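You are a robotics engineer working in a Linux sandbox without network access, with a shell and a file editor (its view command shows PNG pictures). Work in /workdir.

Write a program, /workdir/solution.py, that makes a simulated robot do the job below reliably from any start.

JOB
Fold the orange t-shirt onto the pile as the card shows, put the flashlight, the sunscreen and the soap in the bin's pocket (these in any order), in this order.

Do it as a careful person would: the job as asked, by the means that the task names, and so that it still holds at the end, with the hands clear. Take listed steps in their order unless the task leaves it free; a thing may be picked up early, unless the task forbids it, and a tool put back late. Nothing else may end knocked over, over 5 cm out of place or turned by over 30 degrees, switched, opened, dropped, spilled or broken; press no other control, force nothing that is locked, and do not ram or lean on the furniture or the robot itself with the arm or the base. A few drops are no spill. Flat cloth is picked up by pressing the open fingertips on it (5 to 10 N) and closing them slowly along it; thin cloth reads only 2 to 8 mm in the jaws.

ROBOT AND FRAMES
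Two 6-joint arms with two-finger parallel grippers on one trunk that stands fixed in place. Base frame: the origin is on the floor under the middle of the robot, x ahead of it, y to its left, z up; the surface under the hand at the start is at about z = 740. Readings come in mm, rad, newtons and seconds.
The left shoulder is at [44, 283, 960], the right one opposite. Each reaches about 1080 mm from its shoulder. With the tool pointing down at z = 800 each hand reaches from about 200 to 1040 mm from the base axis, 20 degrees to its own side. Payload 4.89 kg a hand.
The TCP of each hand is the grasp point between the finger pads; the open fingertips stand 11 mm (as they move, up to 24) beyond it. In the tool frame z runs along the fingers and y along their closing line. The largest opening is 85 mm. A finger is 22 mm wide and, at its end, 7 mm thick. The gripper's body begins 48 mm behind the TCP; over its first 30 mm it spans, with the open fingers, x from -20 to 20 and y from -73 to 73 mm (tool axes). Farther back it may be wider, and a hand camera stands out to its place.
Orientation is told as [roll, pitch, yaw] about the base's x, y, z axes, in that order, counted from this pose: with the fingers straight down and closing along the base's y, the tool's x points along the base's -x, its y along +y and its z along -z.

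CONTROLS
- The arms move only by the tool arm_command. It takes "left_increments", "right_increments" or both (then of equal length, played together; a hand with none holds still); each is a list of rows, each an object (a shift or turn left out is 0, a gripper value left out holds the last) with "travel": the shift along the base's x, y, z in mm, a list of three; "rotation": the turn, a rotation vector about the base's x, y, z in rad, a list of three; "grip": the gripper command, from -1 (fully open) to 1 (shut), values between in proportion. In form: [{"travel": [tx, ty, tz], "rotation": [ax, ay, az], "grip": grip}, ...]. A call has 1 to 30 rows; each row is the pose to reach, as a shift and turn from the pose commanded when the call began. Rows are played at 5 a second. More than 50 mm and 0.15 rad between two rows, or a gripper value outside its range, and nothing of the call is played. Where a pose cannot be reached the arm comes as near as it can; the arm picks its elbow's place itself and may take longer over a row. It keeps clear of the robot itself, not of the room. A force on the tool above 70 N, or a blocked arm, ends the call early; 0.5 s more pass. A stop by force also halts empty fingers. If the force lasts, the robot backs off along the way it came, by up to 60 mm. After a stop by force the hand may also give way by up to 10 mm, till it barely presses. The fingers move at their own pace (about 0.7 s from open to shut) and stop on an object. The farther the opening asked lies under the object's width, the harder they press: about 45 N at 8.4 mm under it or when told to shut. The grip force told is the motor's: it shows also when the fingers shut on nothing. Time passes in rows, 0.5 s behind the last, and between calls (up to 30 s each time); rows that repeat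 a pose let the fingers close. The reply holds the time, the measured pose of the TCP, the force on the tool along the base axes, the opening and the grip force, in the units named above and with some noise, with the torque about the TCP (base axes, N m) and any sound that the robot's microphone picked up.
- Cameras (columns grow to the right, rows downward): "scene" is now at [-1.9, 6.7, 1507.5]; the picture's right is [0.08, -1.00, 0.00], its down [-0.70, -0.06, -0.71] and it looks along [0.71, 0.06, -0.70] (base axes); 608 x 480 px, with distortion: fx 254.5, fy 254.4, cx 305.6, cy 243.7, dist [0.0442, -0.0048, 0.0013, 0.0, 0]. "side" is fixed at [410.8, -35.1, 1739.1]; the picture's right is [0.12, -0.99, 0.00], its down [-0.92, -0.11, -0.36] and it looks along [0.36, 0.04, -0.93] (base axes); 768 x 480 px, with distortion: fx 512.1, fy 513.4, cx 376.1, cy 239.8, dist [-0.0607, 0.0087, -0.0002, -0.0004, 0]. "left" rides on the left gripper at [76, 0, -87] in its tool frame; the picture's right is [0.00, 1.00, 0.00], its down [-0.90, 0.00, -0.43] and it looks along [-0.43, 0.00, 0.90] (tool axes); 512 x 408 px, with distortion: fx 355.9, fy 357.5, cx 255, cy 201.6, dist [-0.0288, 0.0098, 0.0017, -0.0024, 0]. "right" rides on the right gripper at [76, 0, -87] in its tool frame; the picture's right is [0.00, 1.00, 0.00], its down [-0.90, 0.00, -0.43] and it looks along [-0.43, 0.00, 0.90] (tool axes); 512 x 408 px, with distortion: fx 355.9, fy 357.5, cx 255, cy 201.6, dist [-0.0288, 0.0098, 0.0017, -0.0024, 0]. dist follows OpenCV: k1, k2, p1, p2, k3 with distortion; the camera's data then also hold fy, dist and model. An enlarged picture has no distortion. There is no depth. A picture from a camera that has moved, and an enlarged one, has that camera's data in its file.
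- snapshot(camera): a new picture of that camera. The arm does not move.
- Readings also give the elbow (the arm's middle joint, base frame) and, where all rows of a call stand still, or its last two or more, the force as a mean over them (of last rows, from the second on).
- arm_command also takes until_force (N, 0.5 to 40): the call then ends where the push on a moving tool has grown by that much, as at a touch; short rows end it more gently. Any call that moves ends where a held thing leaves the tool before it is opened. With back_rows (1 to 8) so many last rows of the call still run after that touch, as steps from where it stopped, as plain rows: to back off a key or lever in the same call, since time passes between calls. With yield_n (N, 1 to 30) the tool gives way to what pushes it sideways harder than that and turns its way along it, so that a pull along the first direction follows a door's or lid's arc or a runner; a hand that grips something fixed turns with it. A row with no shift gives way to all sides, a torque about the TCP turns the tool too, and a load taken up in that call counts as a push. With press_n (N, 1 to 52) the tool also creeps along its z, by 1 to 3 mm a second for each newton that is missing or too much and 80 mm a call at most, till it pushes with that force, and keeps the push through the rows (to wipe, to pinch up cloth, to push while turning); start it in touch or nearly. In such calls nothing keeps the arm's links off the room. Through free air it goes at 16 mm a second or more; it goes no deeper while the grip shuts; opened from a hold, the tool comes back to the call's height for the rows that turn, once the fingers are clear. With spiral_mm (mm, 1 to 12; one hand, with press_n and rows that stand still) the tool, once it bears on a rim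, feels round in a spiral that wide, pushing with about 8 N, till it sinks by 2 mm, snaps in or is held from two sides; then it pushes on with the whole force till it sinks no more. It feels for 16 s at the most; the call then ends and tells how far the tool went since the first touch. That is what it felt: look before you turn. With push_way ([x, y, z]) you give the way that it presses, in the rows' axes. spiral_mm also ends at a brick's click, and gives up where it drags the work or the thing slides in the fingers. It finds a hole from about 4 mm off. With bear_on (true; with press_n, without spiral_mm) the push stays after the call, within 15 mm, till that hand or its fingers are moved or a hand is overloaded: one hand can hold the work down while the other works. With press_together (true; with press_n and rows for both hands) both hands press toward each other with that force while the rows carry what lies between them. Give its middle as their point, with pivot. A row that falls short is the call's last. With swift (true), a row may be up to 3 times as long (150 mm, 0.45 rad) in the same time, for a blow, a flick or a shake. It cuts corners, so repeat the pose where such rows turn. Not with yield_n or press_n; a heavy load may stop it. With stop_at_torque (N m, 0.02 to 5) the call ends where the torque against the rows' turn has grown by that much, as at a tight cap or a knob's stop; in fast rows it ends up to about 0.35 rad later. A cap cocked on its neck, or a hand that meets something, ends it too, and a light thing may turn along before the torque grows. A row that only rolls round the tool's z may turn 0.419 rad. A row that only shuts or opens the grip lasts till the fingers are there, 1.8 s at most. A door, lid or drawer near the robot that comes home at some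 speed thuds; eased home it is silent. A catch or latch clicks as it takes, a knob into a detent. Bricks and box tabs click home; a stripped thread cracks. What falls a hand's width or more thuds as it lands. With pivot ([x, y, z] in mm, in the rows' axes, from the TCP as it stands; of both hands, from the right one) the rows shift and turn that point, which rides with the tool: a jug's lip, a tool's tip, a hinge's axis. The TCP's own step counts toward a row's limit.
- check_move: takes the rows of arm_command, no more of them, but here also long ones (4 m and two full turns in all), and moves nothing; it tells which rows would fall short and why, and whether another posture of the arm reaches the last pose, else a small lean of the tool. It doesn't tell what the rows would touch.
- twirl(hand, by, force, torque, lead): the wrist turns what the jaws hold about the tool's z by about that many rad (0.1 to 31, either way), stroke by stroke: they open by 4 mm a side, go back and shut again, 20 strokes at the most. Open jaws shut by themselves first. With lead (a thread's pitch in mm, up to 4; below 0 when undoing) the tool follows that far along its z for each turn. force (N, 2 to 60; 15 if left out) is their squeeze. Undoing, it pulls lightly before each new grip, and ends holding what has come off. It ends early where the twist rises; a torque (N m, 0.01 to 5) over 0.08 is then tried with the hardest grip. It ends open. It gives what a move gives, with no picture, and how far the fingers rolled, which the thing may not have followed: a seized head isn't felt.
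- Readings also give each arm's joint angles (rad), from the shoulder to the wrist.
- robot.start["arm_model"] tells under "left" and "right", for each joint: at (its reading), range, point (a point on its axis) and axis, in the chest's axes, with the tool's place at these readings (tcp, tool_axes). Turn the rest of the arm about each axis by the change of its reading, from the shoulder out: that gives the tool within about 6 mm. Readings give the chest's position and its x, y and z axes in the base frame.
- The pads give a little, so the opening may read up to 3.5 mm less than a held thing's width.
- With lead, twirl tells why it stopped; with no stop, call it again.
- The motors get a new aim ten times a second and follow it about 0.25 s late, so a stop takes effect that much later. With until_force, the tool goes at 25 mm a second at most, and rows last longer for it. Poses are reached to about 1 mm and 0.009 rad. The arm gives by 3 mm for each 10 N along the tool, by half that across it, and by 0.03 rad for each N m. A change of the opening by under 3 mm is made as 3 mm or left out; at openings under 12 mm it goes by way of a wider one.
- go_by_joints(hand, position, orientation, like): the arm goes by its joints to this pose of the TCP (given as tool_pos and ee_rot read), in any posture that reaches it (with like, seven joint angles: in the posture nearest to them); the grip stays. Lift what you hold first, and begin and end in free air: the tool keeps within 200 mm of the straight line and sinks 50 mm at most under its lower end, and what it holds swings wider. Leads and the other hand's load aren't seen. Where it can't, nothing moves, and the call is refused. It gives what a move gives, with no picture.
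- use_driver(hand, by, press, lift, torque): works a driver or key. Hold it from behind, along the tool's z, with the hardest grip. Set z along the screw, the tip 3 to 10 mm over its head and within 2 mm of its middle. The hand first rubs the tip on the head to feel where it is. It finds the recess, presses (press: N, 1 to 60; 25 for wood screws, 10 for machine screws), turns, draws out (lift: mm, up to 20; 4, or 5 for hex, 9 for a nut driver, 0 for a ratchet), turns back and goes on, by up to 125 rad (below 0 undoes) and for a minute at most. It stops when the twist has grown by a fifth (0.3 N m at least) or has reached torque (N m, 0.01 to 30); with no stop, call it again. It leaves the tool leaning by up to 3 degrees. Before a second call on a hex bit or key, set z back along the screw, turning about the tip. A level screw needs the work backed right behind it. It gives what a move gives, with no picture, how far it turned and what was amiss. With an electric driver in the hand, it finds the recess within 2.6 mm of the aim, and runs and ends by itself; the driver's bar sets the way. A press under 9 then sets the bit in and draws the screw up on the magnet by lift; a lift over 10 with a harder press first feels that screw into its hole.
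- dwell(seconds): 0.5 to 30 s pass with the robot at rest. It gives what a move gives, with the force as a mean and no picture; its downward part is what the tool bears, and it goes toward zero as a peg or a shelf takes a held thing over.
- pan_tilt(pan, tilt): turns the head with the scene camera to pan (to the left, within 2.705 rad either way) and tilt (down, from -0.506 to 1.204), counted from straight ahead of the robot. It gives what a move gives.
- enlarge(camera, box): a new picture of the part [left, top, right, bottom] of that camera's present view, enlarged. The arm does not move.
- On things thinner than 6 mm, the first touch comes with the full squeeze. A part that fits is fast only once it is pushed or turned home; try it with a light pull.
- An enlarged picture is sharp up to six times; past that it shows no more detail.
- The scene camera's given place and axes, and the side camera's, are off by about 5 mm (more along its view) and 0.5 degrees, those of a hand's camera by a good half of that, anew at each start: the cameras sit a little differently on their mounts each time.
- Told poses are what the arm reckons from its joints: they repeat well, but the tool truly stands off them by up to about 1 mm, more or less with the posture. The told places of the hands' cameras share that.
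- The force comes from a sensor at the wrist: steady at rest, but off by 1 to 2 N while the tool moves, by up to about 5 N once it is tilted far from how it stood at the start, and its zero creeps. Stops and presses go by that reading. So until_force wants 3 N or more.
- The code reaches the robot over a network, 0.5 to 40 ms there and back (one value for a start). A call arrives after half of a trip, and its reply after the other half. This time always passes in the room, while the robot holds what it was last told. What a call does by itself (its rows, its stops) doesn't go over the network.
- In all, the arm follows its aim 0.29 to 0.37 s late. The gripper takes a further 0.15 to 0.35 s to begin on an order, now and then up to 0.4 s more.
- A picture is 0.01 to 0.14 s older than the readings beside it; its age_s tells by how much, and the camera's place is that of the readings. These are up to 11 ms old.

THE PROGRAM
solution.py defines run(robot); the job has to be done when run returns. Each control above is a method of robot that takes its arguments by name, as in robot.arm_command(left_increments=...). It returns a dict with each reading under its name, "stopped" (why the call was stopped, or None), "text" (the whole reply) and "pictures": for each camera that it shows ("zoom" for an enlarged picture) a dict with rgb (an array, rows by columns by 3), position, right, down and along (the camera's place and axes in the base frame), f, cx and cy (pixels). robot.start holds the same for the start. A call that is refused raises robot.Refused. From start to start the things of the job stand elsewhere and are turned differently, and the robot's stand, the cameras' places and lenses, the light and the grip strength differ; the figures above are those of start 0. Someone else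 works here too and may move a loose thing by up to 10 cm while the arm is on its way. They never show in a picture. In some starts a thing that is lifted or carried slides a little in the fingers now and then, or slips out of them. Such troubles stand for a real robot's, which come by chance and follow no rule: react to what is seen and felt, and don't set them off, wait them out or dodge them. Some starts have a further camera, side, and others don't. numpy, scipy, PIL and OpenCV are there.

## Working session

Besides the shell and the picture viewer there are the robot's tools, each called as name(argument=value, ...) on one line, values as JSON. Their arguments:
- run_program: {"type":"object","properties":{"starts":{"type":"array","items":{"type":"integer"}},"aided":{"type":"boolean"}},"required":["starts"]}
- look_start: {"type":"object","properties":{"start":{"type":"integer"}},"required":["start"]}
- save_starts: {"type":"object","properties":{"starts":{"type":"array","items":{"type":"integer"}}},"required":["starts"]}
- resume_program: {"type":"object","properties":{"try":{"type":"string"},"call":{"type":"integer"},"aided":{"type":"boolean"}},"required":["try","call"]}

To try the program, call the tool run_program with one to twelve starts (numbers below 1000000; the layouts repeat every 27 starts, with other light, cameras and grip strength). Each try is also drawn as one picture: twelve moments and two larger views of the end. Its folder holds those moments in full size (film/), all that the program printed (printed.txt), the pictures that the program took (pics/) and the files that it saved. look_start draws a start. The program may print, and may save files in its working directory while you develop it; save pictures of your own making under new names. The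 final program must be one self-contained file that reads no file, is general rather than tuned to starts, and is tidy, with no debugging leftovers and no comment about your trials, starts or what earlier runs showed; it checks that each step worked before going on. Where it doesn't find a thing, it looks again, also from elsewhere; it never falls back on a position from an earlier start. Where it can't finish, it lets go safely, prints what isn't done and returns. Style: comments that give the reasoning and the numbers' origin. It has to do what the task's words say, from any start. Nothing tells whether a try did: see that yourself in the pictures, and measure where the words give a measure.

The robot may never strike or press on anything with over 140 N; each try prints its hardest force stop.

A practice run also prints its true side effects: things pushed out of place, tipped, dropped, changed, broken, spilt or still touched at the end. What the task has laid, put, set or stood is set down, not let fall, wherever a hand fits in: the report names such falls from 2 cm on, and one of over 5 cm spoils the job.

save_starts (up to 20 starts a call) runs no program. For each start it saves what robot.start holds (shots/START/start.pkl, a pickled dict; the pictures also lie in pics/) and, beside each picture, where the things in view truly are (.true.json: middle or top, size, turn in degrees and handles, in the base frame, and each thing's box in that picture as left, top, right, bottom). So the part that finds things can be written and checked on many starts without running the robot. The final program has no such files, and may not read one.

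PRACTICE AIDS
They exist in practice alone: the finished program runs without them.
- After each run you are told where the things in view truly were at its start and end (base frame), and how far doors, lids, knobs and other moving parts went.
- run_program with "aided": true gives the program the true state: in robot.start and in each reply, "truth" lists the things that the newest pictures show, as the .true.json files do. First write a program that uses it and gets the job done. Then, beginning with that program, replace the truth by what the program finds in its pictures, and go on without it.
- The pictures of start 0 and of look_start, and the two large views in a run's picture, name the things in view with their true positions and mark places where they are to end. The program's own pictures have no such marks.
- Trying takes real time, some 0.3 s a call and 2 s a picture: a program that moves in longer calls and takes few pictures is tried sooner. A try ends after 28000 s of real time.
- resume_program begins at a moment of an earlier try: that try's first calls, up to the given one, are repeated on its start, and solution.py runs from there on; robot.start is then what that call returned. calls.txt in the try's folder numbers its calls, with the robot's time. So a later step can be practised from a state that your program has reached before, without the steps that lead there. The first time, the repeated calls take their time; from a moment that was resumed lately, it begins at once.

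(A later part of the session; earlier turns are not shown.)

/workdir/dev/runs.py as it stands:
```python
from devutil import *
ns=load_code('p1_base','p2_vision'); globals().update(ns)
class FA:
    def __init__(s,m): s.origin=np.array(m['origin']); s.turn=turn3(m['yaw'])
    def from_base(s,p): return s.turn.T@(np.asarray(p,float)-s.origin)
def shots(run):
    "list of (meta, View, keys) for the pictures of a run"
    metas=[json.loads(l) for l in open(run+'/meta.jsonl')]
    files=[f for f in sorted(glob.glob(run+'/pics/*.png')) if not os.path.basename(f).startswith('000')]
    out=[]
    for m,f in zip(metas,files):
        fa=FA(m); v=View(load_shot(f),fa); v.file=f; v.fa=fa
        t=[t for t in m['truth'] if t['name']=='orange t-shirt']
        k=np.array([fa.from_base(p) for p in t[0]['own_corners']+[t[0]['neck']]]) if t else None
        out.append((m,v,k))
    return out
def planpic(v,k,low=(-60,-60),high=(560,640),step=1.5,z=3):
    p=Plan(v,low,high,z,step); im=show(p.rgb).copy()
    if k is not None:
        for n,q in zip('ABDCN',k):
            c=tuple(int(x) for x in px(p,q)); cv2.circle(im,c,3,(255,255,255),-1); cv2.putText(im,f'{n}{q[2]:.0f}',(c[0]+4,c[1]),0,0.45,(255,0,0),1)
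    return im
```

```bash
cd /workdir/dev; sed -n 251,480p p4_shirt.py
```

```text
            raise Trouble("the hands cannot slide the shirt towards the bin")
        cloth, frame = self.fold_in(*self.find_body(goal, [-1]), [1, -1])
        strip = Box.around(cloth.outline, frame.yaw)
        if np.any(np.abs(strip.size - (LENGTH, PILE[1])) > (22, 20)):
            raise Trouble("with its sides in, the shirt measures %s" % strip.size.round())
        return strip

    def overhang(self, box, over, turn, spot, height):
        """Slides the cloth, turning it by this much, till its near end juts out over the table's
        edge. Returns its rectangle and the middle of that end, as if it did not droop."""
        length = box.size[0]
        for askew in (0.1, 0.15, 0.2):
            goal = Box((length / 2 - over, LANE + 15 * bool(turn)), box.yaw + turn - wrap(box.yaw + turn, np.pi))
            # While it turns, its corners need 150 mm all round. A hand that has to lean cannot turn.
            clear = Box((170, 165), box.yaw)
            way = [box, clear, Box(clear.middle, goal.yaw), goal] if turn else [box, goal]
            if not any(all(self.slide(leg, [spot], height=height) for leg in legs) for legs in ([way], [way[:2], way[1:]])):
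                break
            cloth = Cloth(self.look(goal.middle, 340 + 0.55 * length), 8)
            box, turn = Box.around(cloth.outline), 0.0
            box = Box(box.place(((box.size[0] - length) / 2, 0)), box.yaw, (length, box.size[1]))
            if abs(length / 2 - box.middle[0] - over) < 10 and abs(box.yaw) < askew:
                left, right = (cloth.edge(box, vec(0, side), over + 15 - length / 2) for side in (1, -1))
                return box, box.place((-length / 2, (left - right) / 2))
        raise Trouble("the shirt will not slide to the table's edge")

    def pair(self, place, z, way, pitch, dip=0.0, lead=0.0):
        """Poses of both hands at the corners of an end of the folded shirt, which leaves them along
        the heading way and falls by pitch. The fingers lie in the cloth's plane and point inward,
        which keeps the wrists apart and off the trunk. The left hand leads the right one by the vector
        lead. A place out of reach is drawn in."""
        along = vec(*(np.cos(pitch) * heading(way)), -np.sin(pitch))
        left = vec(*perp(heading(way)), 0)
        ideal = {}
        for hand in HANDS:
            out = SIDE[hand] * np.cos(dip) * left + np.sin(dip) * np.cross(along, left)
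            fingers, closing = np.cos(SPLAY) * along - np.sin(SPLAY) * out, np.cross(out, along)
            ideal[hand] = Pose.of(vec(0, 0, 0), np.column_stack([np.cross(closing, fingers), closing, fingers]),
                                  way + SIDE[hand] * np.pi / 2)
        for back in range(0, 100, 6):
            poses = self.arms.poses({h: vec(place[0] - back, place[1], z) + SIDE[h] * (HOLD * left + lead) / 2 for h in HANDS},
                                    {h: ideal[h].yaw for h in HANDS}, {h: ideal[h].lean for h in HANDS})
            if poses:
                return poses
        raise Trouble("the arms cannot hold the shirt at %s" % place.round())

    def bite(self, end, way):
        """Takes the overhanging end with both hands, one finger under it and one over it: unlike a
        pinch, that gets all layers. way is the heading of the cloth. Returns how deep they hold."""
        # The corners of the lower fingers reach 8 mm beyond their tips, and keep 5 mm off the table.
        depth = -13 - end[0] - HOLD / 2 * abs(np.sin(way))

        def lower_tips(along, z, opening, pitch=0.3):
            place = end + along * heading(way)
            poses = self.pair(place + 0.22 * opening * heading(way), z + 0.4 * opening, way, pitch, 0.35)
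            for hand, pose in poses.items():
                tip = pose.axes @ (0, opening / 2 * SIDE[hand], tip_length(opening) - TIP)
                pose.at = vec(*(place + SIDE[hand] * HOLD / 2 * perp(heading(way))), z) - tip
            return poses

        # The lower fingers come down beyond the end, go under it and lift it level. The hands sink
        # as they shut, so that those fingers stay where they are.
        above = lower_tips(-18, 80, 85.0, 0.9)
        self.travel({h: [(self.rise(h), 85.0), above[h]] for h in HANDS})
        steps = [(lower_tips(along, z, opening), opening, speed) for along, z, opening, speed in
                 ((-22, -60, 85.0, 200), (depth - 4, -60, 85.0, 200), (depth - 2, -28, 72.0, 80),
                  (depth - 1, -14, 56.0, 40), (depth, -4, 40.0, 25), (depth, 2, 24.0, 25))]
        if self.arms.move({h: [(poses[h], opening, speed) for poses, opening, speed in steps] for h in HANDS}):
            raise Trouble("the hands met something at the table's edge")
        self.arms.move({h: [(self.arms.aim[h], 0.0)] for h in HANDS})
        self.bulk = {h: way - self.arms.aim[h].yaw for h in HANDS}
        self.check_hold()
        return depth

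    def lay_end(self, place, z, way, sweep):
        """Lets go of a bitten end. It stands up between the fingers, and the near ones tip it over."""
        arms = self.arms
        path = [self.pair(place + ahead * heading(way), z + dz, way, 1.8) for ahead, dz in ((sweep, 6), (sweep + 6, 50))]
        arms.move({h: [(arms.aim[h], 26.0), (path[0][h], 26.0, 120), path[1][h]] for h in HANDS})
        self.bulk = {}

    def fold_in_half(self, strip):
        """Folds the hem up to the shoulders. Returns the packet."""
        strip, hem = self.overhang(strip, 42.0, 0.0, (-70, 0), 0.0)
        way, ahead, length = strip.yaw, heading(strip.yaw), strip.size[0]
        depth = self.bite(hem, way)
        hem += depth * ahead
        # The hem is to end level with the collar's points; it slides on by 26 mm as it is let go.
        short, height, sweep = 26 + depth, 30.0, 42.0
        reach = length - short - depth

        # The right hand may not reach the shoulders; the strip is then drawn back as far as is needed.
        def within_reach(pull):
            place = hem + (reach + sweep + 5 - pull) * ahead + (0, 20 - HOLD / 2)
            return self.arms.leaning("right", (*place, 24), -np.pi / 2, 0.85)

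        start = hem - next((pull for pull in range(0, 150, 10) if within_reach(pull)), 150) * ahead
        rising = [self.pair(start + s * reach * ahead, max(z, 50), way, 1.1) for s, z in arc(reach, 20.0)[1:4]]
        self.carry([self.pair(hem - 10 * ahead, 35, way, 0.8), self.pair(start + 15 * ahead, 50, way, 1.1), *rising], 200)

        # Any slack at one hand has turned the strip on the way. With the hem upright, both hand
        # cameras see where the collar has come to lie.
        frame = Box(start + reach / 2 * ahead, way)
        top = frame.place(np.mean([self.collar_end(self.arms.picture(h), frame) for h in HANDS], 0))
        way = angle(top - start)
        goal = top - short * heading(way)
        self.carry([self.pair(frame.middle + (2 * s - 1) * (goal - frame.middle), z, way, 0.6 + 1.3 * s)
                    for s, z in arc(reach, height)[4:]], 200)
        self.lay_end(goal, height, way, sweep)
        self.state = "folded"
        packet = Box.around(Cloth(self.look(goal - 60 * ahead, 450), 10).outline, way)
        if np.any(np.abs(packet.size - PILE) > 22):
            raise Trouble("the folded shirt measures %s" % packet.size.round())
        return packet

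    @staticmethod
    def collar_end(view, frame):
        """The middle of the strip's far end, in a frame on the line along which it is being folded.
        The upright half hides what lies within 90 mm of that line."""
        plan = Plan(view, frame.middle - 330, frame.middle + 330, 5.0)
        local = frame.local(plan.xy)
        mask = largest(opened(plan.sample(Tints(view.rgb).orange.astype(np.float32)) > 0.5) & (local[..., 0] > 90))
        if mask.sum() < 1000:
            raise Trouble("the collar is not in view")
        along, across = local[mask].T
        end = along.max()
        return end, np.percentile(across[(along < end - 35) & (along > end - 75)], (1, 99)).mean()

    def lay_on_pile(self, packet):
        """Lays the packet on the pile, turned over. It is carried by its open end: hung from its
        fold, the sides would unroll."""
        outline = find_pile(self.look(self.pile.middle, 450))
        if outline is None:
            raise Trouble("the pile is not in view")
        self.pile = pile = Box(Box.around(outline).middle, Box.around(outline, self.bin.yaw).yaw, PILE)
        packet, end = self.overhang(packet, 58.0, np.pi, (0, 0), 10.0)
        length, way = packet.size[0], packet.yaw
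        hanging = length - self.bite(end, way)
        # Up round its fold, over to the pile's near edge, and down round the fold again.
        fold = packet.place((length / 2, 0))
        path = [self.pair(fold - hanging * np.cos(a) * heading(way), hanging * np.sin(a) + lift, way, a + 0.1)
                for a, lift in ((0.6, 10), (1.0, 15), (1.4, 85))]
        self.carry(path, 200)
        ahead, x = heading(pile.yaw), -length / 2 - 55
        self.carry([self.pair(pile.place((x + 12, 0)), PILE_TOP + hanging + 110, pile.yaw, np.pi / 2)] * 4, 200)
        # After an uneven bite it hangs askew, which only the head's camera sees while the hands hold.
        # One hand then leads the other: by 2/3 of the offset to swing it straight, were it stiff, and
        # by all of it as it is.
        aside = hanging_offset(self.arms.close_up((*pile.middle, PILE_TOP)), pile, x + 12)
        lead, near = np.clip(1 - aside, -15, 15), pile.place((x, -2 - 0.2 * aside))

        def holding(place, z, along):
            return self.pair(place, PILE_TOP + z, pile.yaw, 1.5 + 0.4 * along, lead=lead * unit((*(along * ahead), 1 - along)))

        # Centred on the pile, its fold lies this far back. It lies some 8 mm shorter than on the table,
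        # and 3 mm more are seen, as the fold is round.
        goal = (PILE[0] - length + 8) / 2 + 3
        # Any lower, the hands would press it on the pile, and that would slide along with it.
        height = 42.0
        for _ in range(3):
            # It is laid short, with the fold hanging over the pile's edge, and then towed on, which
            # also draws it flat.
            self.carry([holding(near + 12 * ahead, hanging + 45, 0.0)] * 2, 200)
            self.carry([holding(near + hanging * along * ahead, height + (hanging - height) * up, along)
                        for along, up in ((0.06, 1.02), (0.3, 0.84), (0.62, 0.58), (0.87, 0.24), (1, 0))], 150)
            tow = 0.0
            for _ in range(5):
                behind = fold_setback(self.arms.close_up((*pile.middle, PILE_TOP)), pile) - goal
                if behind > -4 or tow > 45:
                    break
                # A fold that droops seems farther out than it is.
                tow += min(-behind, 4 - 0.6 * behind)
                self.carry([holding(near + (hanging + tow) * ahead, height, 1.0)] * 2, 60)
            if behind < 8:
                return self.lay_end(near + (hanging + tow) * ahead, PILE_TOP + height, pile.yaw, 45.0)
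            near -= (behind + 8 - tow) * ahead
            self.carry([holding(near + 0.6 * hanging * ahead, 0.75 * hanging, 0.5)], 150)
        raise Trouble("the shirt will not lie on the pile's edge")

    def is_neat(self):
        """Whether the shirt lies on the pile as the job asks: its size and edges within 25 mm of the
        pile's, less 4 mm for what the pictures may miss, and nothing sticking out by over 15 mm."""
        views = [self.look(self.pile.middle, height, "left", yaw) for height, yaw in ((450, 0.0), (300, -0.9), (300, 0.5))]
        cloth = Cloth(views[0], PILE_TOP + 12)
        outline = self.pile.local(cloth.outline)
        out = np.array([-outline.min(0), outline.max(0)]) - PILE / 2
        # The fold and the sides are straight, so that their middles count too.
        middles = [cloth.edge(self.pile, way, 0.0) - half for way, half in
                   ((vec(-1, 0), PILE[0] / 2), (vec(0, 1), PILE[1] / 2), (vec(0, -1), PILE[1] / 2))]
        # With the collar on top and at the far end, the print lies 30 mm short of the middle.
        if not cloth.print_shows or dist(self.pile.local(cloth.print.mean(0)), (-30, 0)) > 35:
            return False
        usual, top = np.percentile(relief(views, self.pile), (50, 95))
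        # What is narrower than 50 mm and reaches beyond the rest sticks out.
        rest = Box.around(cloth.plan.outline(opened(cloth.mask, 25)), self.pile.yaw)
        return (rest.clearance(cloth.outline).max() <= 15 + 4
                and max(np.abs(out).max(), -min(middles), np.abs(out.sum(0)).max(), top - usual) <= 25 - 4)

    def fold_shirt(self):
        """Folds the shirt onto the pile, from the beginning again if a step fails or the result is not
        neat. Returns whether it is neat in the end."""
        for _ in range(8):
            try:
                strip = self.fold_sides(*self.spread())
                self.lay_on_pile(self.fold_in_half(strip))
                if self.is_neat():
                    return True
                # Late in the day, a near miss is better than what another attempt may leave.
                if self.arms.reply["t"] > 0.6 * PATIENCE:
                    break
                print("the shirt on the pile is not neat enough; folding it again")
            except Trouble as trouble:
                print(trouble)
                if any(self.holds(hand) for hand in self.bulk):
                    self.state = "heap"
                self.recover()
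            if self.arms.reply["t"] > PATIENCE:
                break
        return False


def arc(length, end_height):
    """The path on which an edge is turned over onto a place length away: the part of the way, and
    the height. It is flatter than a half circle, so that the cloth under it is never pulled."""
    return [((1 - np.cos(a)) / 2, end_height * (1 - np.cos(a)) / 2 + 0.4 * length * np.sin(a))
            for a in np.linspace(0, np.pi, 9)[1:]]
```

```bash
cd /workdir/dev; cat p5_items.py p6_run.py
```

```text
# ----------------------------------------------------------------------------------------------
# The small things
# ----------------------------------------------------------------------------------------------

POCKET, POCKET_FLOOR = vec(94.0, 252.0), 4.0       # its middle lies 148 mm in front of the bin's
# Each thing's place along the pocket, and its turn: 26, 84 and 90 mm in a row leave gaps of 10 to
# 16 mm. The soap keeps the flashlight, which may roll, off the standing sunscreen.
PLACES = {"sunscreen": (103.0, 0.0), "soap": (38.0, np.pi / 2), "flashlight": (-65.0, np.pi / 2)}
CARRY = RIM + 24                  # a carried thing's underside clears the rim even if it slides down a little


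def gap(points, things):
    """How far these points keep from things that stand on the table or in the pocket, sideways or upward."""
    return min(np.maximum(thing.clearance(points), points[:, 2] - 1.15 * thing.height).min() for thing in things)


def outline_of(thing, z):
    ring = thing.corners
    return np.column_stack([np.concatenate([np.linspace(a, b, 8) for a, b in zip(ring, np.roll(ring, 1, 0))]), [z] * 32])


def better(old, new):
    """The newer sighting of a thing, unless that was hidden in part."""
    return new if new and new.match > min(old.match, 0.7) else old


class Packing(Work):
    @property
    def pocket(self):
        return Box(self.bin.place((-148, 0)), self.bin.yaw, POCKET)

    def in_pocket(self, thing):
        return self.pocket.clearance(thing.middle) < -8 and self.pocket.clearance(thing.corners).max() < 14

    def obstacles(self, things):
        """These things, the four walls of the pocket, and the rest of the bin with the shirts in it."""
        pocket, (x, y) = self.pocket, POCKET / 2 + 3
        walls = [((-x, 0), (6, BIN[1])), ((0, y), (2 * x, 6)), ((0, -y), (2 * x, 6)), ((x + 147, 0), (300, BIN[1]))]
        return [*things, Thing("pile", self.pile.middle, self.pile.yaw, PILE + 20, PILE_TOP + 45),
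                *[Thing("bin", pocket.place(at), pocket.yaw, size, RIM) for at, size in walls]]

    def find_things(self):
        """Looks at the bin and to its right, and elsewhere for as long as something is not seen well."""
        things = {}
        for target, height, yaw in (((230, -290), 600, 0.0), ((330, -430), 480, 0.0), ((120, -400), 480, 0.5),
                                    ((150, -200), 420, 0.0)):
            view = self.look(target, height, "right", yaw)
            self.set_bin(find_bin(view, self.pile.middle) or self.bin)
            for thing in filter(None, (find_thing(view, name, self.pile) for name in BODIES)):
                things[thing.name] = max(things.get(thing.name, thing), thing, key=lambda thing: thing.match)
            # In the pocket, its wall hides a part of them.
            if sum(thing.match > (0.3 if self.in_pocket(thing) else 0.6) for thing in things.values()) == len(BODIES):
                break
        return things

    def grips(self, thing):
        """Ways to hold the thing, the most upright first: how awkward each is, its pose, and the width in
        the jaws. The fingertips reach 45 mm down a tall thing, and nearly to the table beside a low one."""
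        # Flat faces allow a lean about the line between the pads, but hardly one across it.
        cants = np.arange(-0.3, 0.31, 0.1) if thing.name == "flashlight" else (0.0, 0.1, -0.1)
        tilts = np.arange(-0.9 if thing.fallen else -0.6, 0.61, 0.1)
        found = []
        for turn, flip, tilt, cant in itertools.product((0, 1), (0, np.pi), tilts, cants):
            width, yaw = thing.size[1 - turn], wrap(thing.yaw + turn * np.pi / 2 + flip)
            lean = turn2(yaw) @ (tilt, cant)
            z = max(thing.height - 45, (9 if thing.name == "soap" else 5) + 11 * abs(np.sin(tilt)) + 30 * abs(cant))
            if width < 60:
                found.append((abs(tilt) + 3 * abs(cant) + 0.03 * abs(yaw) + 0.15 * turn,
                              Pose((*(thing.middle + 12 * lean), z), yaw, lean), width))
        return sorted(found, key=lambda grip: grip[0])

    def free_place(self, thing, others):
        """The thing as it is to lie in the pocket: at its own place, or where there is most room."""
        pocket, obstacles = self.pocket, self.obstacles(others)
        along, turn = PLACES[thing.name]
        places = [Thing(thing.name, pocket.place((0, y)), pocket.yaw + yaw, thing.size, thing.height)
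                  for y in np.arange(-110, 111, 3.0) for yaw in (0.0, np.pi / 2)]
        return max(places, key=lambda place: min(gap(outline_of(place, 0), obstacles), 9) - 0.01 * (
            abs(pocket.local(place.middle)[1] - along) + 20 * abs(place.yaw - pocket.yaw - turn)))

    def free_spot(self, thing, others):
        """A spot on the table, right of the bin and near the thing, with up to 100 mm of room all round."""
        spots = np.array(list(itertools.product(np.arange(90, 380, 15.0),
                                                np.arange(-250, self.arms.wall - TABLE_WIDTH + 70, -15.0))))
        room = np.min([obstacle.clearance(spots) for obstacle in self.obstacles(others)], 0)
        return spots[np.argmax(np.minimum(room, 100) - 0.2 * np.linalg.norm(spots - thing.middle, axis=1))]

    def goals(self, thing, others):
        """Where the thing may be put: how awkward that is, the place of its middle, and its turn on the way.
        A fallen sunscreen is first stood up again on the table, by a quarter turn of the hand. If no
        arm can lean that way, it is laid down with its cap towards the right arm."""
        if not thing.fallen:
            place = self.free_place(thing, others)
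            middle = vec(*place.middle, POCKET_FLOOR + thing.height / 2)
            return [(0.0, middle, turn3(place.yaw - thing.yaw + flip)) for flip in (0, np.pi)]
        spot = self.free_spot(thing, others)
        upright = Rotation.from_rotvec(-np.pi / 2 * vec(*perp(heading(thing.yaw)), 0)).as_matrix()
        homeward = angle(self.arms.foot["right"][:2] - spot) - thing.yaw
        return ([(0.05 * abs(turn), vec(*spot, thing.size[0] / 2), turn3(turn) @ upright) for turn in np.arange(-3, 3.1, 0.5)]
                + [(1.7 + abs(turn), vec(*spot, thing.height / 2), turn3(homeward + turn)) for turn in (0, 0.3, -0.3)])

    def plan(self, thing, others):
        """The hand, its pose at the thing and where it sets that down, the opening of its jaws, and the room
        that all this leaves, counted up to 8 mm. None if no hand reaches."""
        arms, obstacles, goals = self.arms, self.obstacles(others), self.goals(thing, others)
        best, score = None, -np.inf
        for hand, (awkward, grip, width) in itertools.product(HANDS[::-1], self.grips(thing)):
            if 8 - 8 * awkward <= score + 1 or not self.can_descend(hand, grip):
                continue
            for cost, middle, turn in goals:
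                put = Pose.of(middle + turn @ (grip.tcp - (*thing.middle, thing.height / 2)), turn @ grip.axes, 0.0)
                cost += max(awkward, np.linalg.norm(put.lean)) + 0.05 * abs(put.yaw - grip.yaw)
                if 8 - 8 * cost <= score + 1 or not self.can_descend(hand, put):
                    continue
                for opening in (width + 28, width + 18):
                    room = min(gap(grip.hull(opening), obstacles), gap(put.hull(width + 8), obstacles), 8)
                    if room - 8 * cost > score + 1:
                        best, score = (hand, grip, put, opening, room), room - 8 * cost
        return best

    def can_descend(self, hand, pose):
        """Whether the arm reaches this pose from above, with its camera clear of the table."""
        return (pose.tcp[2] + (pose.axes @ (105, 0, -65))[2] > 12 and np.linalg.norm(pose.lean) < 1
                and self.arms.reaches(hand, pose.at + vec(0, 0, 1) * [[0], [95]], pose.yaw, pose.lean).all())

    def approach(self, thing, others):
        """Brings a hand over the thing. Someone may move that meanwhile, so it is seen anew from there.
        Returns the thing and the others as they are then, and the plan for it."""
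        arms = self.arms
        for _ in range(5):
            plan = self.plan(thing, others)
            if plan is None or plan[-1] < -3:
                raise Trouble("no hand can get at the %s" % thing.name)
            hand, grip, _, opening, _ = plan
            hover = grip.moved(dz=95)
            if (dist(arms.aim[hand].at, hover.at) < 12 and abs(arms.aim[hand].yaw - hover.yaw) < 0.2
                    and dist(arms.aim[hand].lean, hover.lean) < 0.25):
                return thing, others, plan
            high = arms.nearest(hand, hover.to(z=max(150, hover.at[2])).at, hover.yaw, 0.9)
            self.travel({hand: [(self.rise(hand, 150), opening), high, (hover, opening, 200), hover]})
            view = arms.picture(hand)
            seen = find_thing(view, thing.name, self.pile)
            if seen is None:
                raise Trouble("the %s is no longer where it was" % thing.name)
            thing = seen if dist(seen.middle, thing.middle) > 30 else better(thing, seen)
            others = [better(other, find_thing(view, other.name, self.pile)) for other in others]
        raise Trouble("the %s is seen somewhere else each time" % thing.name)

    def put_away(self, thing, others):
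        arms = self.arms
        thing, others, (hand, grip, put, opening, _) = self.approach(thing, others)
        arms.go(hand, (grip.moved(dz=95), opening), *[grip.to(z=thing.height + 15)] * 2)
        seen = find_thing(arms.picture(hand), thing.name, self.pile)
        if seen is None or dist(seen.middle, thing.middle) > 18 + 12 * thing.fallen:
            raise Trouble("the %s has been moved" % thing.name)
        if arms.go(hand, grip, until_force=5):
            raise Trouble("the fingers met something beside the %s" % thing.name)
        arms.go(hand, (grip, 0.0))
        self.check_grip(hand, thing)
        path = self.way(thing, grip, put, others)
        stopped = arms.go(hand, (path[0], None, 100), *path[1:], path[-1], speed=160)
        self.check_grip(hand, thing)
        if not stopped:
            arms.go(hand, put.moved(dz=-6), until_force=4)
            self.check_grip(hand, thing)
        # It may have slid down in the fingers by 10 mm; what stops higher is on the rim or on another thing.
        if not thing.fallen and (stopped or arms.aim[hand].at[2] > put.at[2] + 18):
            arms.go(hand, arms.aim[hand].to(z=path[0].at[2]), *path[-2::-1], speed=160)
            arms.go(hand, grip.moved(dz=-6), until_force=4)
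            raise Trouble("the %s does not go into the pocket there" % thing.name)
        self.release(hand)

    def release(self, hand):
        now = self.arms.aim[hand]
        self.arms.go(hand, (now, min(self.arms.opening(hand) + 9, 85.0)))
        self.arms.go(hand, now.moved(dz=25), now.moved(dz=95), speed=120)

    def check_grip(self, hand, thing):
        """The thinnest part of any of the things, the sunscreen's cap, is 22 mm across."""
        if self.arms.opening(hand) < 17:
            raise Trouble("the %s is not in the fingers" % thing.name)

    def way(self, thing, grip, put, others):
        """The path that carries the thing over its place: low, and higher only if something tall is in the way."""
        obstacles = self.obstacles(others)
        beside = grip.towards(put, 0.5).to(self.pocket.place((0, -POCKET[1] / 2 - 70)))
        for height, via in itertools.product((CARRY, 115.0), ([], [beside])):
            path = [pose.moved(dz=height) for pose in (grip, *via, put)]
            steps = [a.towards(b, s) for a, b in zip(path, path[1:]) for s in np.linspace(0, 1, 20)]
            carried = [outline_of(Box(pose.at[:2], thing.yaw + pose.yaw - grip.yaw, thing.size), height) for pose in steps]
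            if gap(np.vstack(carried + [pose.hull(thing.size[1]) for pose in steps]), obstacles) > 7:
                break
        return path

    def draw_out(self, thing, others):
        """Draws a thing that is hemmed in towards free room, with the shut fingertips pressed on its top.
        A round one rolls under them, so they set off from behind its crest."""
        arms = self.arms
        way = unit(self.free_spot(thing, others) - thing.middle)
        start = arms.nearest("right", (*(thing.middle - 6 * way), thing.height), wrap(angle(way), np.pi), 0.6)
        self.travel({"right": [(self.rise("right", 150), 0.0), start.to(z=150), (start.moved(dz=45), 0.0, 200)]})
        pressed = self.touch("right", start, 1.5)
        arms.go("right", *[pressed.moved(*(38 * way), dz) for dz in (0, 0, 10)], speed=40)

    def pack(self):
        """Puts the things in the pocket. Returns the names of those that are not in it in the end."""
        tries = dict.fromkeys(BODIES, 0)
        while True:
            things = self.find_things()
            others = {thing: [other for other in things.values() if other is not thing] for thing in things.values()}
            room = {thing: (self.plan(thing, others[thing]) or [-20])[-1] for thing in others
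                    if not self.in_pocket(thing) and tries[thing.name] < 8}
            if not room:
                return [name for name in BODIES if name not in things or not self.in_pocket(things[name])]
            # The tall sunscreen goes first, as it is most in the way.
            thing = max(room, key=lambda thing: room[thing] + 0.1 * thing.height - 2 * tries[thing.name])
            tries[thing.name] += 1
            hemmed_in = room[thing] < -3 or tries[thing.name] % 5 == 0
            try:
                (self.draw_out if hemmed_in else self.put_away)(thing, others[thing])
            except Trouble as trouble:
                print(trouble)
                for hand in HANDS:
                    if self.arms.aim[hand].at[2] < 200:
                        self.release(hand)


class Job(Folding, Packing):
    def do(self):
        """Returns what is left undone."""
        self.survey()
        undone = [] if self.fold_shirt() else ["the shirt is not folded neatly on the pile"]
        return undone + ["the %s is not in the pocket" % name for name in self.pack()]


def run(robot):
    job = Job(robot)
    try:
        undone = job.do()
        job.travel({})
    except Trouble as trouble:
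        undone = ["the work was broken off: %s" % trouble]
        job.recover()
    print("not done: " + "; ".join(undone) if undone else "done")
```

```bash
cd /workdir/dev; cat hooks.py mock.py mf.py ed.py
```

```text
import time as _time, os as _os, re as _re, json as _json
np.set_printoptions(precision=1,suppress=True,linewidth=200)
_T0=_time.time(); _N=[0]; _TRUTH={}; _ARMS=[]
def log(*a):
    with open("log.txt","a") as f: print(*a,file=f)
def variant():
    m=_re.search(r'start(\d+)',_os.getcwd()); return int(m.group(1)) if m else 0
_call=Arms.call
def _logged(self,name,**args):
    rep=_call(self,name,**args); _N[0]+=1; _ARMS[:]=[self]
    tr=rep.get('truth') or []
    for t in tr: _TRUTH[t['name']]=t
    import sys
    f=sys._getframe(1); who=[]
    while f and f.f_code.co_name not in('run','<module>'):
        if f.f_code.co_name not in('play','move','go','call'): who.append(f.f_code.co_name)
        f=f.f_back
    s=f"[{_N[0]}] {name[:4]} {'<'.join(who[:3])} real={_time.time()-_T0:.0f} t={self.reply['t']:.1f}"
    for h in HANDS:
        if h+'_increments' in args:
            m=self.measured(h); s+=f" {h[0].upper()}{m.at.round()} y{m.yaw:.1f} l{np.linalg.norm(m.lean):.2f} F{self.force(h)} w{self.opening(h)}"
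    if rep['stopped']: s+=' STOP '+('touch' if 'as much as was asked' in rep['stopped'] else rep['stopped'][:150])
    if 'fall' in rep['text'] or 'short' in rep['text'] or 'sound' in rep['text']: s+=' TEXT '+' | '.join(l.replace('hand out of reach, approached as far as the arm can','') for l in rep['text'].split('\n') if 'fall' in l or 'short' in l or 'sound' in l)[:200]
    log(s)
    if rep.get('pictures'):
        meta={'n':_N[0],'t':self.reply['t'],'who':who,'cam':list(rep['pictures'])[0],'origin':self.origin.tolist(),'yaw':float(self.yaw),'wall':float(self.wall),'truth':tr,
              'hands':{h:self.measured(h).at.tolist() for h in HANDS},'open':{h:self.opening(h) for h in HANDS}}
        with open('meta.jsonl','a') as f: f.write(_json.dumps(meta)+'\n')
        if any(t['name']=='orange t-shirt' for t in tr): log('   TRUTH',keys().round().tolist(),_TRUTH['orange t-shirt']['lies_open'],_TRUTH['orange t-shirt']['top_z']-740)
    return rep
Arms.call=_logged
def keys():
    t=_TRUTH['orange t-shirt']; return np.array([_ARMS[0].from_base(p) for p in t['own_corners']+[t['neck']]])


_run=run
def run(robot):
    import traceback
    try: main(robot)
    except Exception: log(traceback.format_exc()[-900:])
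_print=print
def print(*a,**k):
    _print(*a,**k)
    if not k: log('TROUBLE',*a)
def resumed(robot,run,bulk={}):
    "a Work set up as in an earlier try"
    import pickle
    s=int(_re.search(r'start(\d+)',run).group(1))
    st=pickle.load(open(f'/workdir/shots/{s%27}/start.pkl','rb'))
    for k in ('arm_model','chest position'):
        if k not in robot.start: robot.start[k]=st[k]
    if 'left_tool_pos' not in robot.start: robot.start.update(robot.dwell(seconds=0.5))
    m=_json.loads(open(f'/workdir/runs/{run}/meta.jsonl').readlines()[-1])
    b=_re.search(r'bin \[ *(\S+) +(\S+) *\] (\S+)',open(f'/workdir/runs/{run}/log.txt').read())
    w=Job(robot); w.arms.set_frame(m['origin'],m['yaw']); w.arms.wall=m['wall']
    w.bin=Box([float(b.group(1)),float(b.group(2))],float(b.group(3)),BIN); w.bulk=dict(bulk); w.pile=Box(w.bin.place((53,0)),w.bin.yaw,PILE)
    log('frame',w.arms.origin,'bin',w.bin.middle,w.bin.yaw,'resumed',run,[w.arms.aim[h].yaw for h in HANDS])
    return w

def _wrap(cls,name,after):
    f=getattr(cls,name)
    def g(*a,**k):
        r=f(*a,**k); after(r,*a,**k); return r
    setattr(cls,name,staticmethod(g) if isinstance(cls.__dict__.get(name),staticmethod) else g)
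_wrap(Cloth,'body',lambda r,c,*y,**k:log('  body',r[0].middle,round(r[0].yaw,2),'fit15 %.2f fit30 %.2f'%(np.mean(abs(r[1])<15),np.mean(abs(r[1])<30)),'print',c.print_shows,'area',c.area))
_wrap(Cloth,'tip',lambda r,c,s:log('  tip',r[0],r[1],'to keys',np.linalg.norm(keys()[:,:2]-r[0],axis=1).round() if _TRUTH else ''))
_wrap(Box,'around',lambda r,*a:log('  box',r.middle,round(r.yaw,3),r.size))
_wrap(Folding,'collar_end',lambda r,v,f:log('  collar',np.array(r),f.place(r)))
_wrap(Work,'survey',lambda r,w:log('frame',w.arms.origin,w.arms.yaw,'wall',w.arms.wall,'bin',w.bin.middle,w.bin.yaw))
_fs=fold_setback
def fold_setback(v,p):
    r=_fs(v,p); t=_TRUTH.get('orange t-shirt'); log('  setback',r,t and np.sort(p.local([_ARMS[0].from_base(c) for c in t['corners']])[:,0])+114.5); return r
_wrap(Folding,'is_neat',lambda r,w:log('  misfit',r))
_wrap(Cloth,'lie',lambda r,c:log('  lie',c.area,r and (r.middle,round(r.yaw,2))))
_ft=find_thing
def find_thing(v,n,p):
    r=_ft(v,n,p); t=_TRUTH.get(n)
    if r: log('  thing',n,r.middle,round(np.degrees(r.yaw)),int(r.height),round(r.match,2),t and _ARMS[0].from_base(t['centre']))
    return r
_hf=hanging_offset
def hanging_offset(*a):
    r=_hf(*a); log('  hanging',round(r,1),0); return r
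_rl=relief
def relief(*a):
    r=_rl(*a); log('  relief',len(r),np.percentile(r,(50,95,99))); return r
"whole program on a kinematic robot with scripted shapes"
import sys,traceback,time
from dry import *
import layouts
def mock(s,verbose=False):
    ns=load(); g=type('G',(),ns); Box=ns['Box']; vec=ns['vec']; heading=ns['heading']
    A0,b,T=layouts.arms_for(s)
    r=Robot(s,None); w=ns['Folding'](r) if 'Job' not in ns else ns['Job'](r); A=w.arms
    A.set_frame(A0.origin,A0.yaw); A.wall=A0.wall; w.bin=Box(b.middle,b.yaw,ns['BIN']); w.pile=Box(w.bin.place((53,0)),b.yaw,ns['PILE'])
    half=[(0,153),(257,152),(243,195),(333,245),(396,128),(441,49),(428,0)]; shirt=np.array(half+[(v,-u) for v,u in half[-2::-1]],float)
    strip=np.array([(0,91),(413,91),(441,49),(428,0),(441,-49),(413,-91),(0,-91)],float)
    st={'n':{}}
    def shape():
        f=sys._getframe(2); who=f.f_code.co_name; k=st['n'][who]=st['n'].get(who,-1)+1
        if who=='find_shirt': who='take_hem'; k=0 if k==0 else 3
        elif who=='take_hem': k=2
        elif who=='take_lowest': who='take_hem'; k=1
        if who=='take_hem':
            if k==3: return np.array([(150,200),(340,250),(330,330),(160,320)])
            c=A.from_base(T['orange t-shirt']['centre'])[:2]
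            return [c+np.array([(-90,-70),(100,-80),(20,120),(-100,30)]),np.array([(95,60),(200,150),(240,430),(100,250)]),np.array([(250,40),(350,470),(200,350),(60,160)])][k%3]
        if who=='lay_out': return Box((-90,210),0,(0,0)).place(shirt)
        if who=='spread': return Box(st['slide']-406*heading(0.14),0.14,(0,0)).place(shirt)
        if who=='find_body':
            fo=list(f.f_locals['folded']); up=f.f_back.f_code.co_name
            return st['frame'].place(shirt if not fo else strip if 1 in fo else np.maximum(shirt,(-1,-91)))
        if who=='overhang': return Box(st['slide']-(220,0)).place(strip) if k==0 else Box(st['slide'],0,(225,188)).corners
        if who=='fold_in_half': return Box(st['top']-(115,0),0,(225,188)).corners
        if who=='is_neat': return Box(w.pile.middle,w.pile.yaw,(225,188)).corners
    def init(c,view,z=3.):
        c.plan=ns['Plan'](view,(-160,-460),(600,720),z); m=np.zeros(c.plan.seen.shape,np.uint8)
        cv2.fillPoly(m,[((shape()-c.plan.low)/2)[:,::-1].round().astype(np.int32)],1); c.mask=m>0; c.area=m.sum()*4; c.print_shows=sys._getframe(1).f_code.co_name=='is_neat'; c.print=w.pile.place([(-30,0)]); c.whole=True
        c.points=c.plan.xy[c.mask]; c.outline=c.plan.outline(c.mask)
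    ns['Cloth'].__init__=init
    sl=ns['Work'].slide
    def slide(self,fr,*k,**kk): 
        r=sl(self,fr,*k,**kk)
        if not r: bad.append('NOSLIDE%s'%fr[-1].middle.round()); return r
        st['slide']=fr[-1].middle; st['frame']=fr[-1] if fr[-1].middle[0]<400 else Box(st['slide']-406*heading(0.14),0.14); return r
    ns['Work'].slide=slide
    def ce(v,f): st['top']=f.place((232,-10)); return (232,-10)
    ns['Folding'].collar_end=staticmethod(ce); ns['find_pile']=lambda *a:w.pile.corners
    seq=iter([25,-25,-8,5]*9); ns['fold_setback']=lambda *a:next(seq); ns['PATIENCE']=1; ns['hanging_offset']=lambda *a:6; ns['relief']=lambda *a:np.array([20,25.]); msgs=[]; ns['print']=lambda *a,**k:print(*a,**k) if k else msgs.append(str(a))
    play=ns['Arms'].play; bad=[]
    def checked(self,rows,**o):
        who=[f.name for f in traceback.extract_stack()[:-1] if f.name not in('move','go','carry','mock','<module>')][-4:]
        for i in range(len(next(iter(rows.values())))):
            p={h:rows[h][i][0] if h in rows else self.aim[h] for h in ns['HANDS']}
            rm=self.room('left',p['left'],p['right'])
            if rm<-5 and verbose: print(i,round(rm),[(p[h].at.round(),round(p[h].yaw,1),p[h].lean) for h in p])
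            if rm<-5: bad.append('ROOM '+'/'.join(who[-3:])+str(round(rm,-1)))
            for h in rows:
                self.STRETCH=815
                if not self.reaches(h,p[h].at,p[h].yaw,p[h].lean): bad.append('/'.join(who[-3:])+':'+h[0])
                self.STRETCH=803
        return play(self,rows,**o)
    ns['Arms'].play=checked
    t=time.time()
    try: res=str(w.fold_shirt())+' '.join(msgs)
    except Exception as e: res=' '.join(f.name for f in traceback.extract_tb(e.__traceback__)[1:])+': '+repr(e)
    L=open('log.txt').read()
    print(s,res,'t=%.0f'%r.st['t'],'cpu %.1f'%(time.time()-t),'turns',L.count('carry<turn_in'),'touch',L.count('touch<slide'),' '.join(sorted(set(bad))).replace('fold_shirt/','').replace('travel/travel','tr'))
    if verbose: print(L)
if __name__=='__main__':
    for s in (map(int,sys.argv[1].split(',')) if len(sys.argv)>1 else range(27)): mock(s,len(sys.argv)>2)
from ev3 import *
import glob,re
def parts(X,pile):
    views=[y[1] for y in X]; cloth=Cloth(views[0],PILE_TOP+12)
    o=pile.local(cloth.outline); out=np.array([-o.min(0),o.max(0)])-PILE/2
    sides=[cloth.edge(pile,vec(0,s),at)-PILE[1]/2 for s in(1,-1) for at in(-75,0,60)]
    fold=[cloth.edge(pile,vec(-1,0),at)-PILE[0]/2 for at in(-55,0,55)]
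    far=[cloth.edge(pile,vec(1,0),at,20)-PILE[0]/2 for at in(-55,55)]
    usual,top=np.percentile(relief(views,pile),(50,95)) if len(views)>1 else (0,0)
    rest=Box.around(cloth.plan.outline(opened(cloth.mask,25)),pile.yaw)
    return dict(out=np.abs(out).max(),L=out.sum(0)[0],W=out.sum(0)[1],side=-min(sides),fold=-min(fold),far=-min(far),rel=top-usual,stick=rest.clearance(cloth.outline).max(),yaw=np.degrees(rest.yaw-pile.yaw))
if __name__=='__main__':
  for run in sys.argv[1].split(','):
    for d in sorted(glob.glob(f'/workdir/runs/{run}_start*'),key=lambda d:int(d.split('start')[1])):
        S=shots(d)
        for A in attempts(S):
            X=[y for y in A if 'is_neat' in y[0]['who'] or 'misfit' in y[0]['who']]
            if not X: continue
            pile=pile_of(S[:[q[0]['n'] for q in S].index(X[0][0]['n'])+1])
            p=parts(X,pile); m=max(abs(p[k]) for k in('out','L','W','side','fold','rel'))
            print(d.split('/')[-1].ljust(12),' '.join(f'{k} {v:3.0f}' for k,v in p.items()),'=> %.0f'%m)
def sub(f,a,b):
    s=open(f).read(); assert s.count(a)==1,(f,s.count(a),a); open(f,'w').write(s.replace(a,b))
def between(f,a,b,new):
    s=open(f).read(); i=s.index(a); j=s.index(b,i); open(f,'w').write(s[:i]+new+s[j:])
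```

```bash
cd /workdir/dev; cat ev3.py | head -60; cat pl.py; ls /workdir/runs | tail -15; python3 ev3.py 025 "[14,21,19,20,25,4,8,9,23,7,17,22]" 4 | tail -15
```

```text
"per attempt: spread, strip, packet, overhanging packet, on the pile, heights"
import sys
from ev import *
def attempts(S):
    A=[]
    for x in S:
        w=x[0]['who']
        if w[1:3]==['look','spread'] and (not A or any('spread'!=y[0]['who'][2] and 'lay_out'!=y[0]['who'][2] for y in A[-1])): A.append([])
        if A: A[-1].append(x)
    return A
def pilepic(v,pile,z=60.,H=250):
    u,w=np.meshgrid(np.linspace(150,-150,H),np.linspace(125,-125,H*5//6),indexing='ij')
    p=v.project(np.dstack([pile.place(np.stack([u,w],-1)),np.full(u.shape,z)])).astype(np.float32)
    pic=cv2.remap(v.rgb[:,:,::-1],p[...,0],p[...,1],cv2.INTER_LINEAR); return frame(pic)
def frame(pic):
    h,w=pic.shape[:2]; s=h/300; cv2.rectangle(pic,(int(w/2-94.5*s),int(h/2-114.5*s)),(int(w/2+94.5*s),int(h/2+114.5*s)),(255,255,255),1); return pic
def ev3(run,starts,cols=2):
    ims=[];lab=[]
    for s in starts:
        S=shots(f'/workdir/runs/{run}_start{s}')
        for A in attempts(S):
            def pick(f,i=-1):
                X=[x for x in A if f(x[0]['who'])]; return X[i] if X else None
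            row=[]
            for x,z in ((pick(lambda w:w[2]=='find_body'),5),(pick(lambda w:w[1:3]==['look','fold_in_half']),10)):
                if x is None: row.append(np.zeros((250,125 if z==5 else 208,3),np.uint8)); continue
                c=Box.around(Cloth(x[1],z).outline).middle; h=vec(250,125) if z==5 else vec(150,125)
                row.append(cv2.resize(planpic(x[1],x[2] if z>5 else None,c-h,c+h,2.0 if z==5 else 1.2,z),(125 if z==5 else 208,250)))
            if not row[0].any(): continue
            x=pick(lambda w:'is_neat' in w,0); pic=hm=np.zeros((250,208,3),np.uint8)
            if x:
                m,v,k=x; pile=pile_of(S[:[q[0]['n'] for q in S].index(m['n'])+1]); pic=pilepic(v,pile)
                o=[t for t in m['truth'] if 'orange' in t['name']][0]; c=Cloth(v,58); b=Box.around(c.outline,pile.yaw)
                X=[y for y in A if 'is_neat' in y[0]['who']]; hh=''
                if len(X)>1:
                    h,ok,u,w=heights([y[1] for y in X],pile); inside=ok&(abs(u)<105)&(abs(w)<85); hh=np.percentile(h[inside]-46,(10,50,90,99))
                    im=cv2.applyColorMap(np.clip((h-46)*5,0,255).astype(np.uint8),cv2.COLORMAP_JET)*ok[...,None]
                    hm=frame(cv2.resize(np.pad(im.astype(np.uint8),((5,5),(0,0),(0,0))),(208,250)))
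                print(s,'corn',sorted(pile.local([v.fa.from_base(p) for p in o['corners']]).round().astype(int).tolist()),'neck',pile.local(k[4]),'top',o['top_z']-786,'seen',pile.local(b.middle),round(np.degrees(b.yaw-pile.yaw),1),b.size,'print',pile.local(c.print.mean(0)) if c.print_shows else None,'h',hh)
            ims.append(np.hstack(row+[pic,hm])); lab.append(str(s))
    mont(ims,cols,'/workdir/view/a.png',lab,1.0)
if __name__=='__main__': ev3(sys.argv[1],*[eval(a) for a in sys.argv[2:]])
"plan views of the pictures of runs: pl.py RUN [starts] names lo hi cols"
import sys
from runs import *
def pl(run,starts,name,lo=0,hi=999,cols=6,step=2.6,pad=True):
    ims=[];lab=[]
    for s in starts:
        S=[x for x in shots(f'/workdir/runs/{run}_start{s}') if any(n in x[0]['who'] for n in name.split(',')) and lo<=x[0]['n']<=hi and x[0]['cam']!='zoom']
        for m,v,k in S:
            ims.append(planpic(v,k,step=step,low=(-100,-80),high=(540,600))); lab.append(f"{s}:{m['n']} {m['who'][2][:10]}")
        while pad and len(ims)%cols: ims.append(np.zeros_like(ims[0])); lab.append('')
    mont(ims,cols,'/workdir/view/a.png',lab,1.0)
if __name__=='__main__': pl(sys.argv[1],eval(sys.argv[2]),sys.argv[3],*[eval(a) for a in sys.argv[4:]])
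024_start7
024_start8
024_start9
025_start14
025_start17
025_start19
025_start20
025_start21
025_start22
025_start23
025_start25
025_start4
025_start7
025_start8
025_start9
14 corn [[-108, 94], [-106, -88], [94, -75], [104, 84]] neck [79. -3.] top 40.0 seen [-4.  5.] -2.0 [214. 206.] print [-45.  18.] h [18. 28. 36. 40.]
21 corn [[-96, 91], [-93, -94], [106, 99], [110, -85]] neck [99.  6.] top 38.0 seen [ 2. -2.] 1.7 [212. 191.] print [-28.   5.] h [11. 22. 29. 30.]
19 corn [[-109, 74], [-93, -91], [106, 94], [113, -82]] neck [ 93. -15.] top 43.0 seen [-6. -6.] 2.9 [216. 180.] print [-39. -20.] h [ 4. 16. 30. 34.]
20 corn [[-113, 80], [-100, -84], [108, 90], [111, -81]] neck [74.  8.] top 41.0 seen [-5.  3.] 2.1 [217. 184.] print [-48.   6.] h [ 6. 17. 24. 29.]
25 corn [[-100, 89], [-98, -83], [110, -71], [114, 85]] neck [ 86. -10.] top 40.0 seen [-0.  1.] 0.1 [220. 183.] print [-41.  -1.] h [10. 23. 30. 48.]
4 corn [[-107, 75], [-101, -89], [88, 98], [107, -80]] neck [ 93. -11.] top 44.0 seen [-5.  2.] 1.8 [209. 186.] print [-34.  -4.] h [14. 22. 35. 41.]
8 corn [[-113, 80], [-94, -94], [104, 87], [108, -83]] neck [87. -6.] top 35.0 seen [-3. -4.] 2.9 [211. 193.] print [-31.  -9.] h [16. 22. 29. 34.]
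9 corn [[-106, -85], [-101, 78], [104, -94], [107, 77]] neck [89. -9.] top 41.0 seen [-3. -1.] -2.4 [212. 186.] print [-34.  -4.] h [14. 24. 34. 38.]
23 corn [[-115, 83], [-98, -80], [97, 113], [113, -64]] neck [75. 13.] top 40.0 seen [4. 8.] 7.0 [220. 180.] print [-42.  -1.] h [12. 23. 38. 41.]
7 corn [[-105, -66], [-102, 97], [101, -79], [101, 99]] neck [87. -2.] top 40.0 seen [-8.  6.] -1.7 [207. 181.] print [-33.   7.] h [ 5. 17. 29. 36.]
7 corn [[-109, 83], [-94, -93], [103, 99], [113, -80]] neck [98. -9.] top 44.0 seen [-0. -4.] 3.7 [219. 183.] print [-35.  -6.] h [ 8. 16. 23. 29.]
17 corn [[-106, -91], [-100, 104], [111, -62], [115, 109]] neck [81. 15.] top 35.0 seen [3. 8.] -1.9 [218. 207.] print [-37.  30.] h [ 8. 23. 30. 34.]
22 corn [[-109, 80], [-102, -97], [95, 92], [110, -88]] neck [91. -5.] top 35.0 seen [ 1. -3.] 3.1 [221. 183.] print [-24.   1.] h [10. 24. 29. 32.]
```

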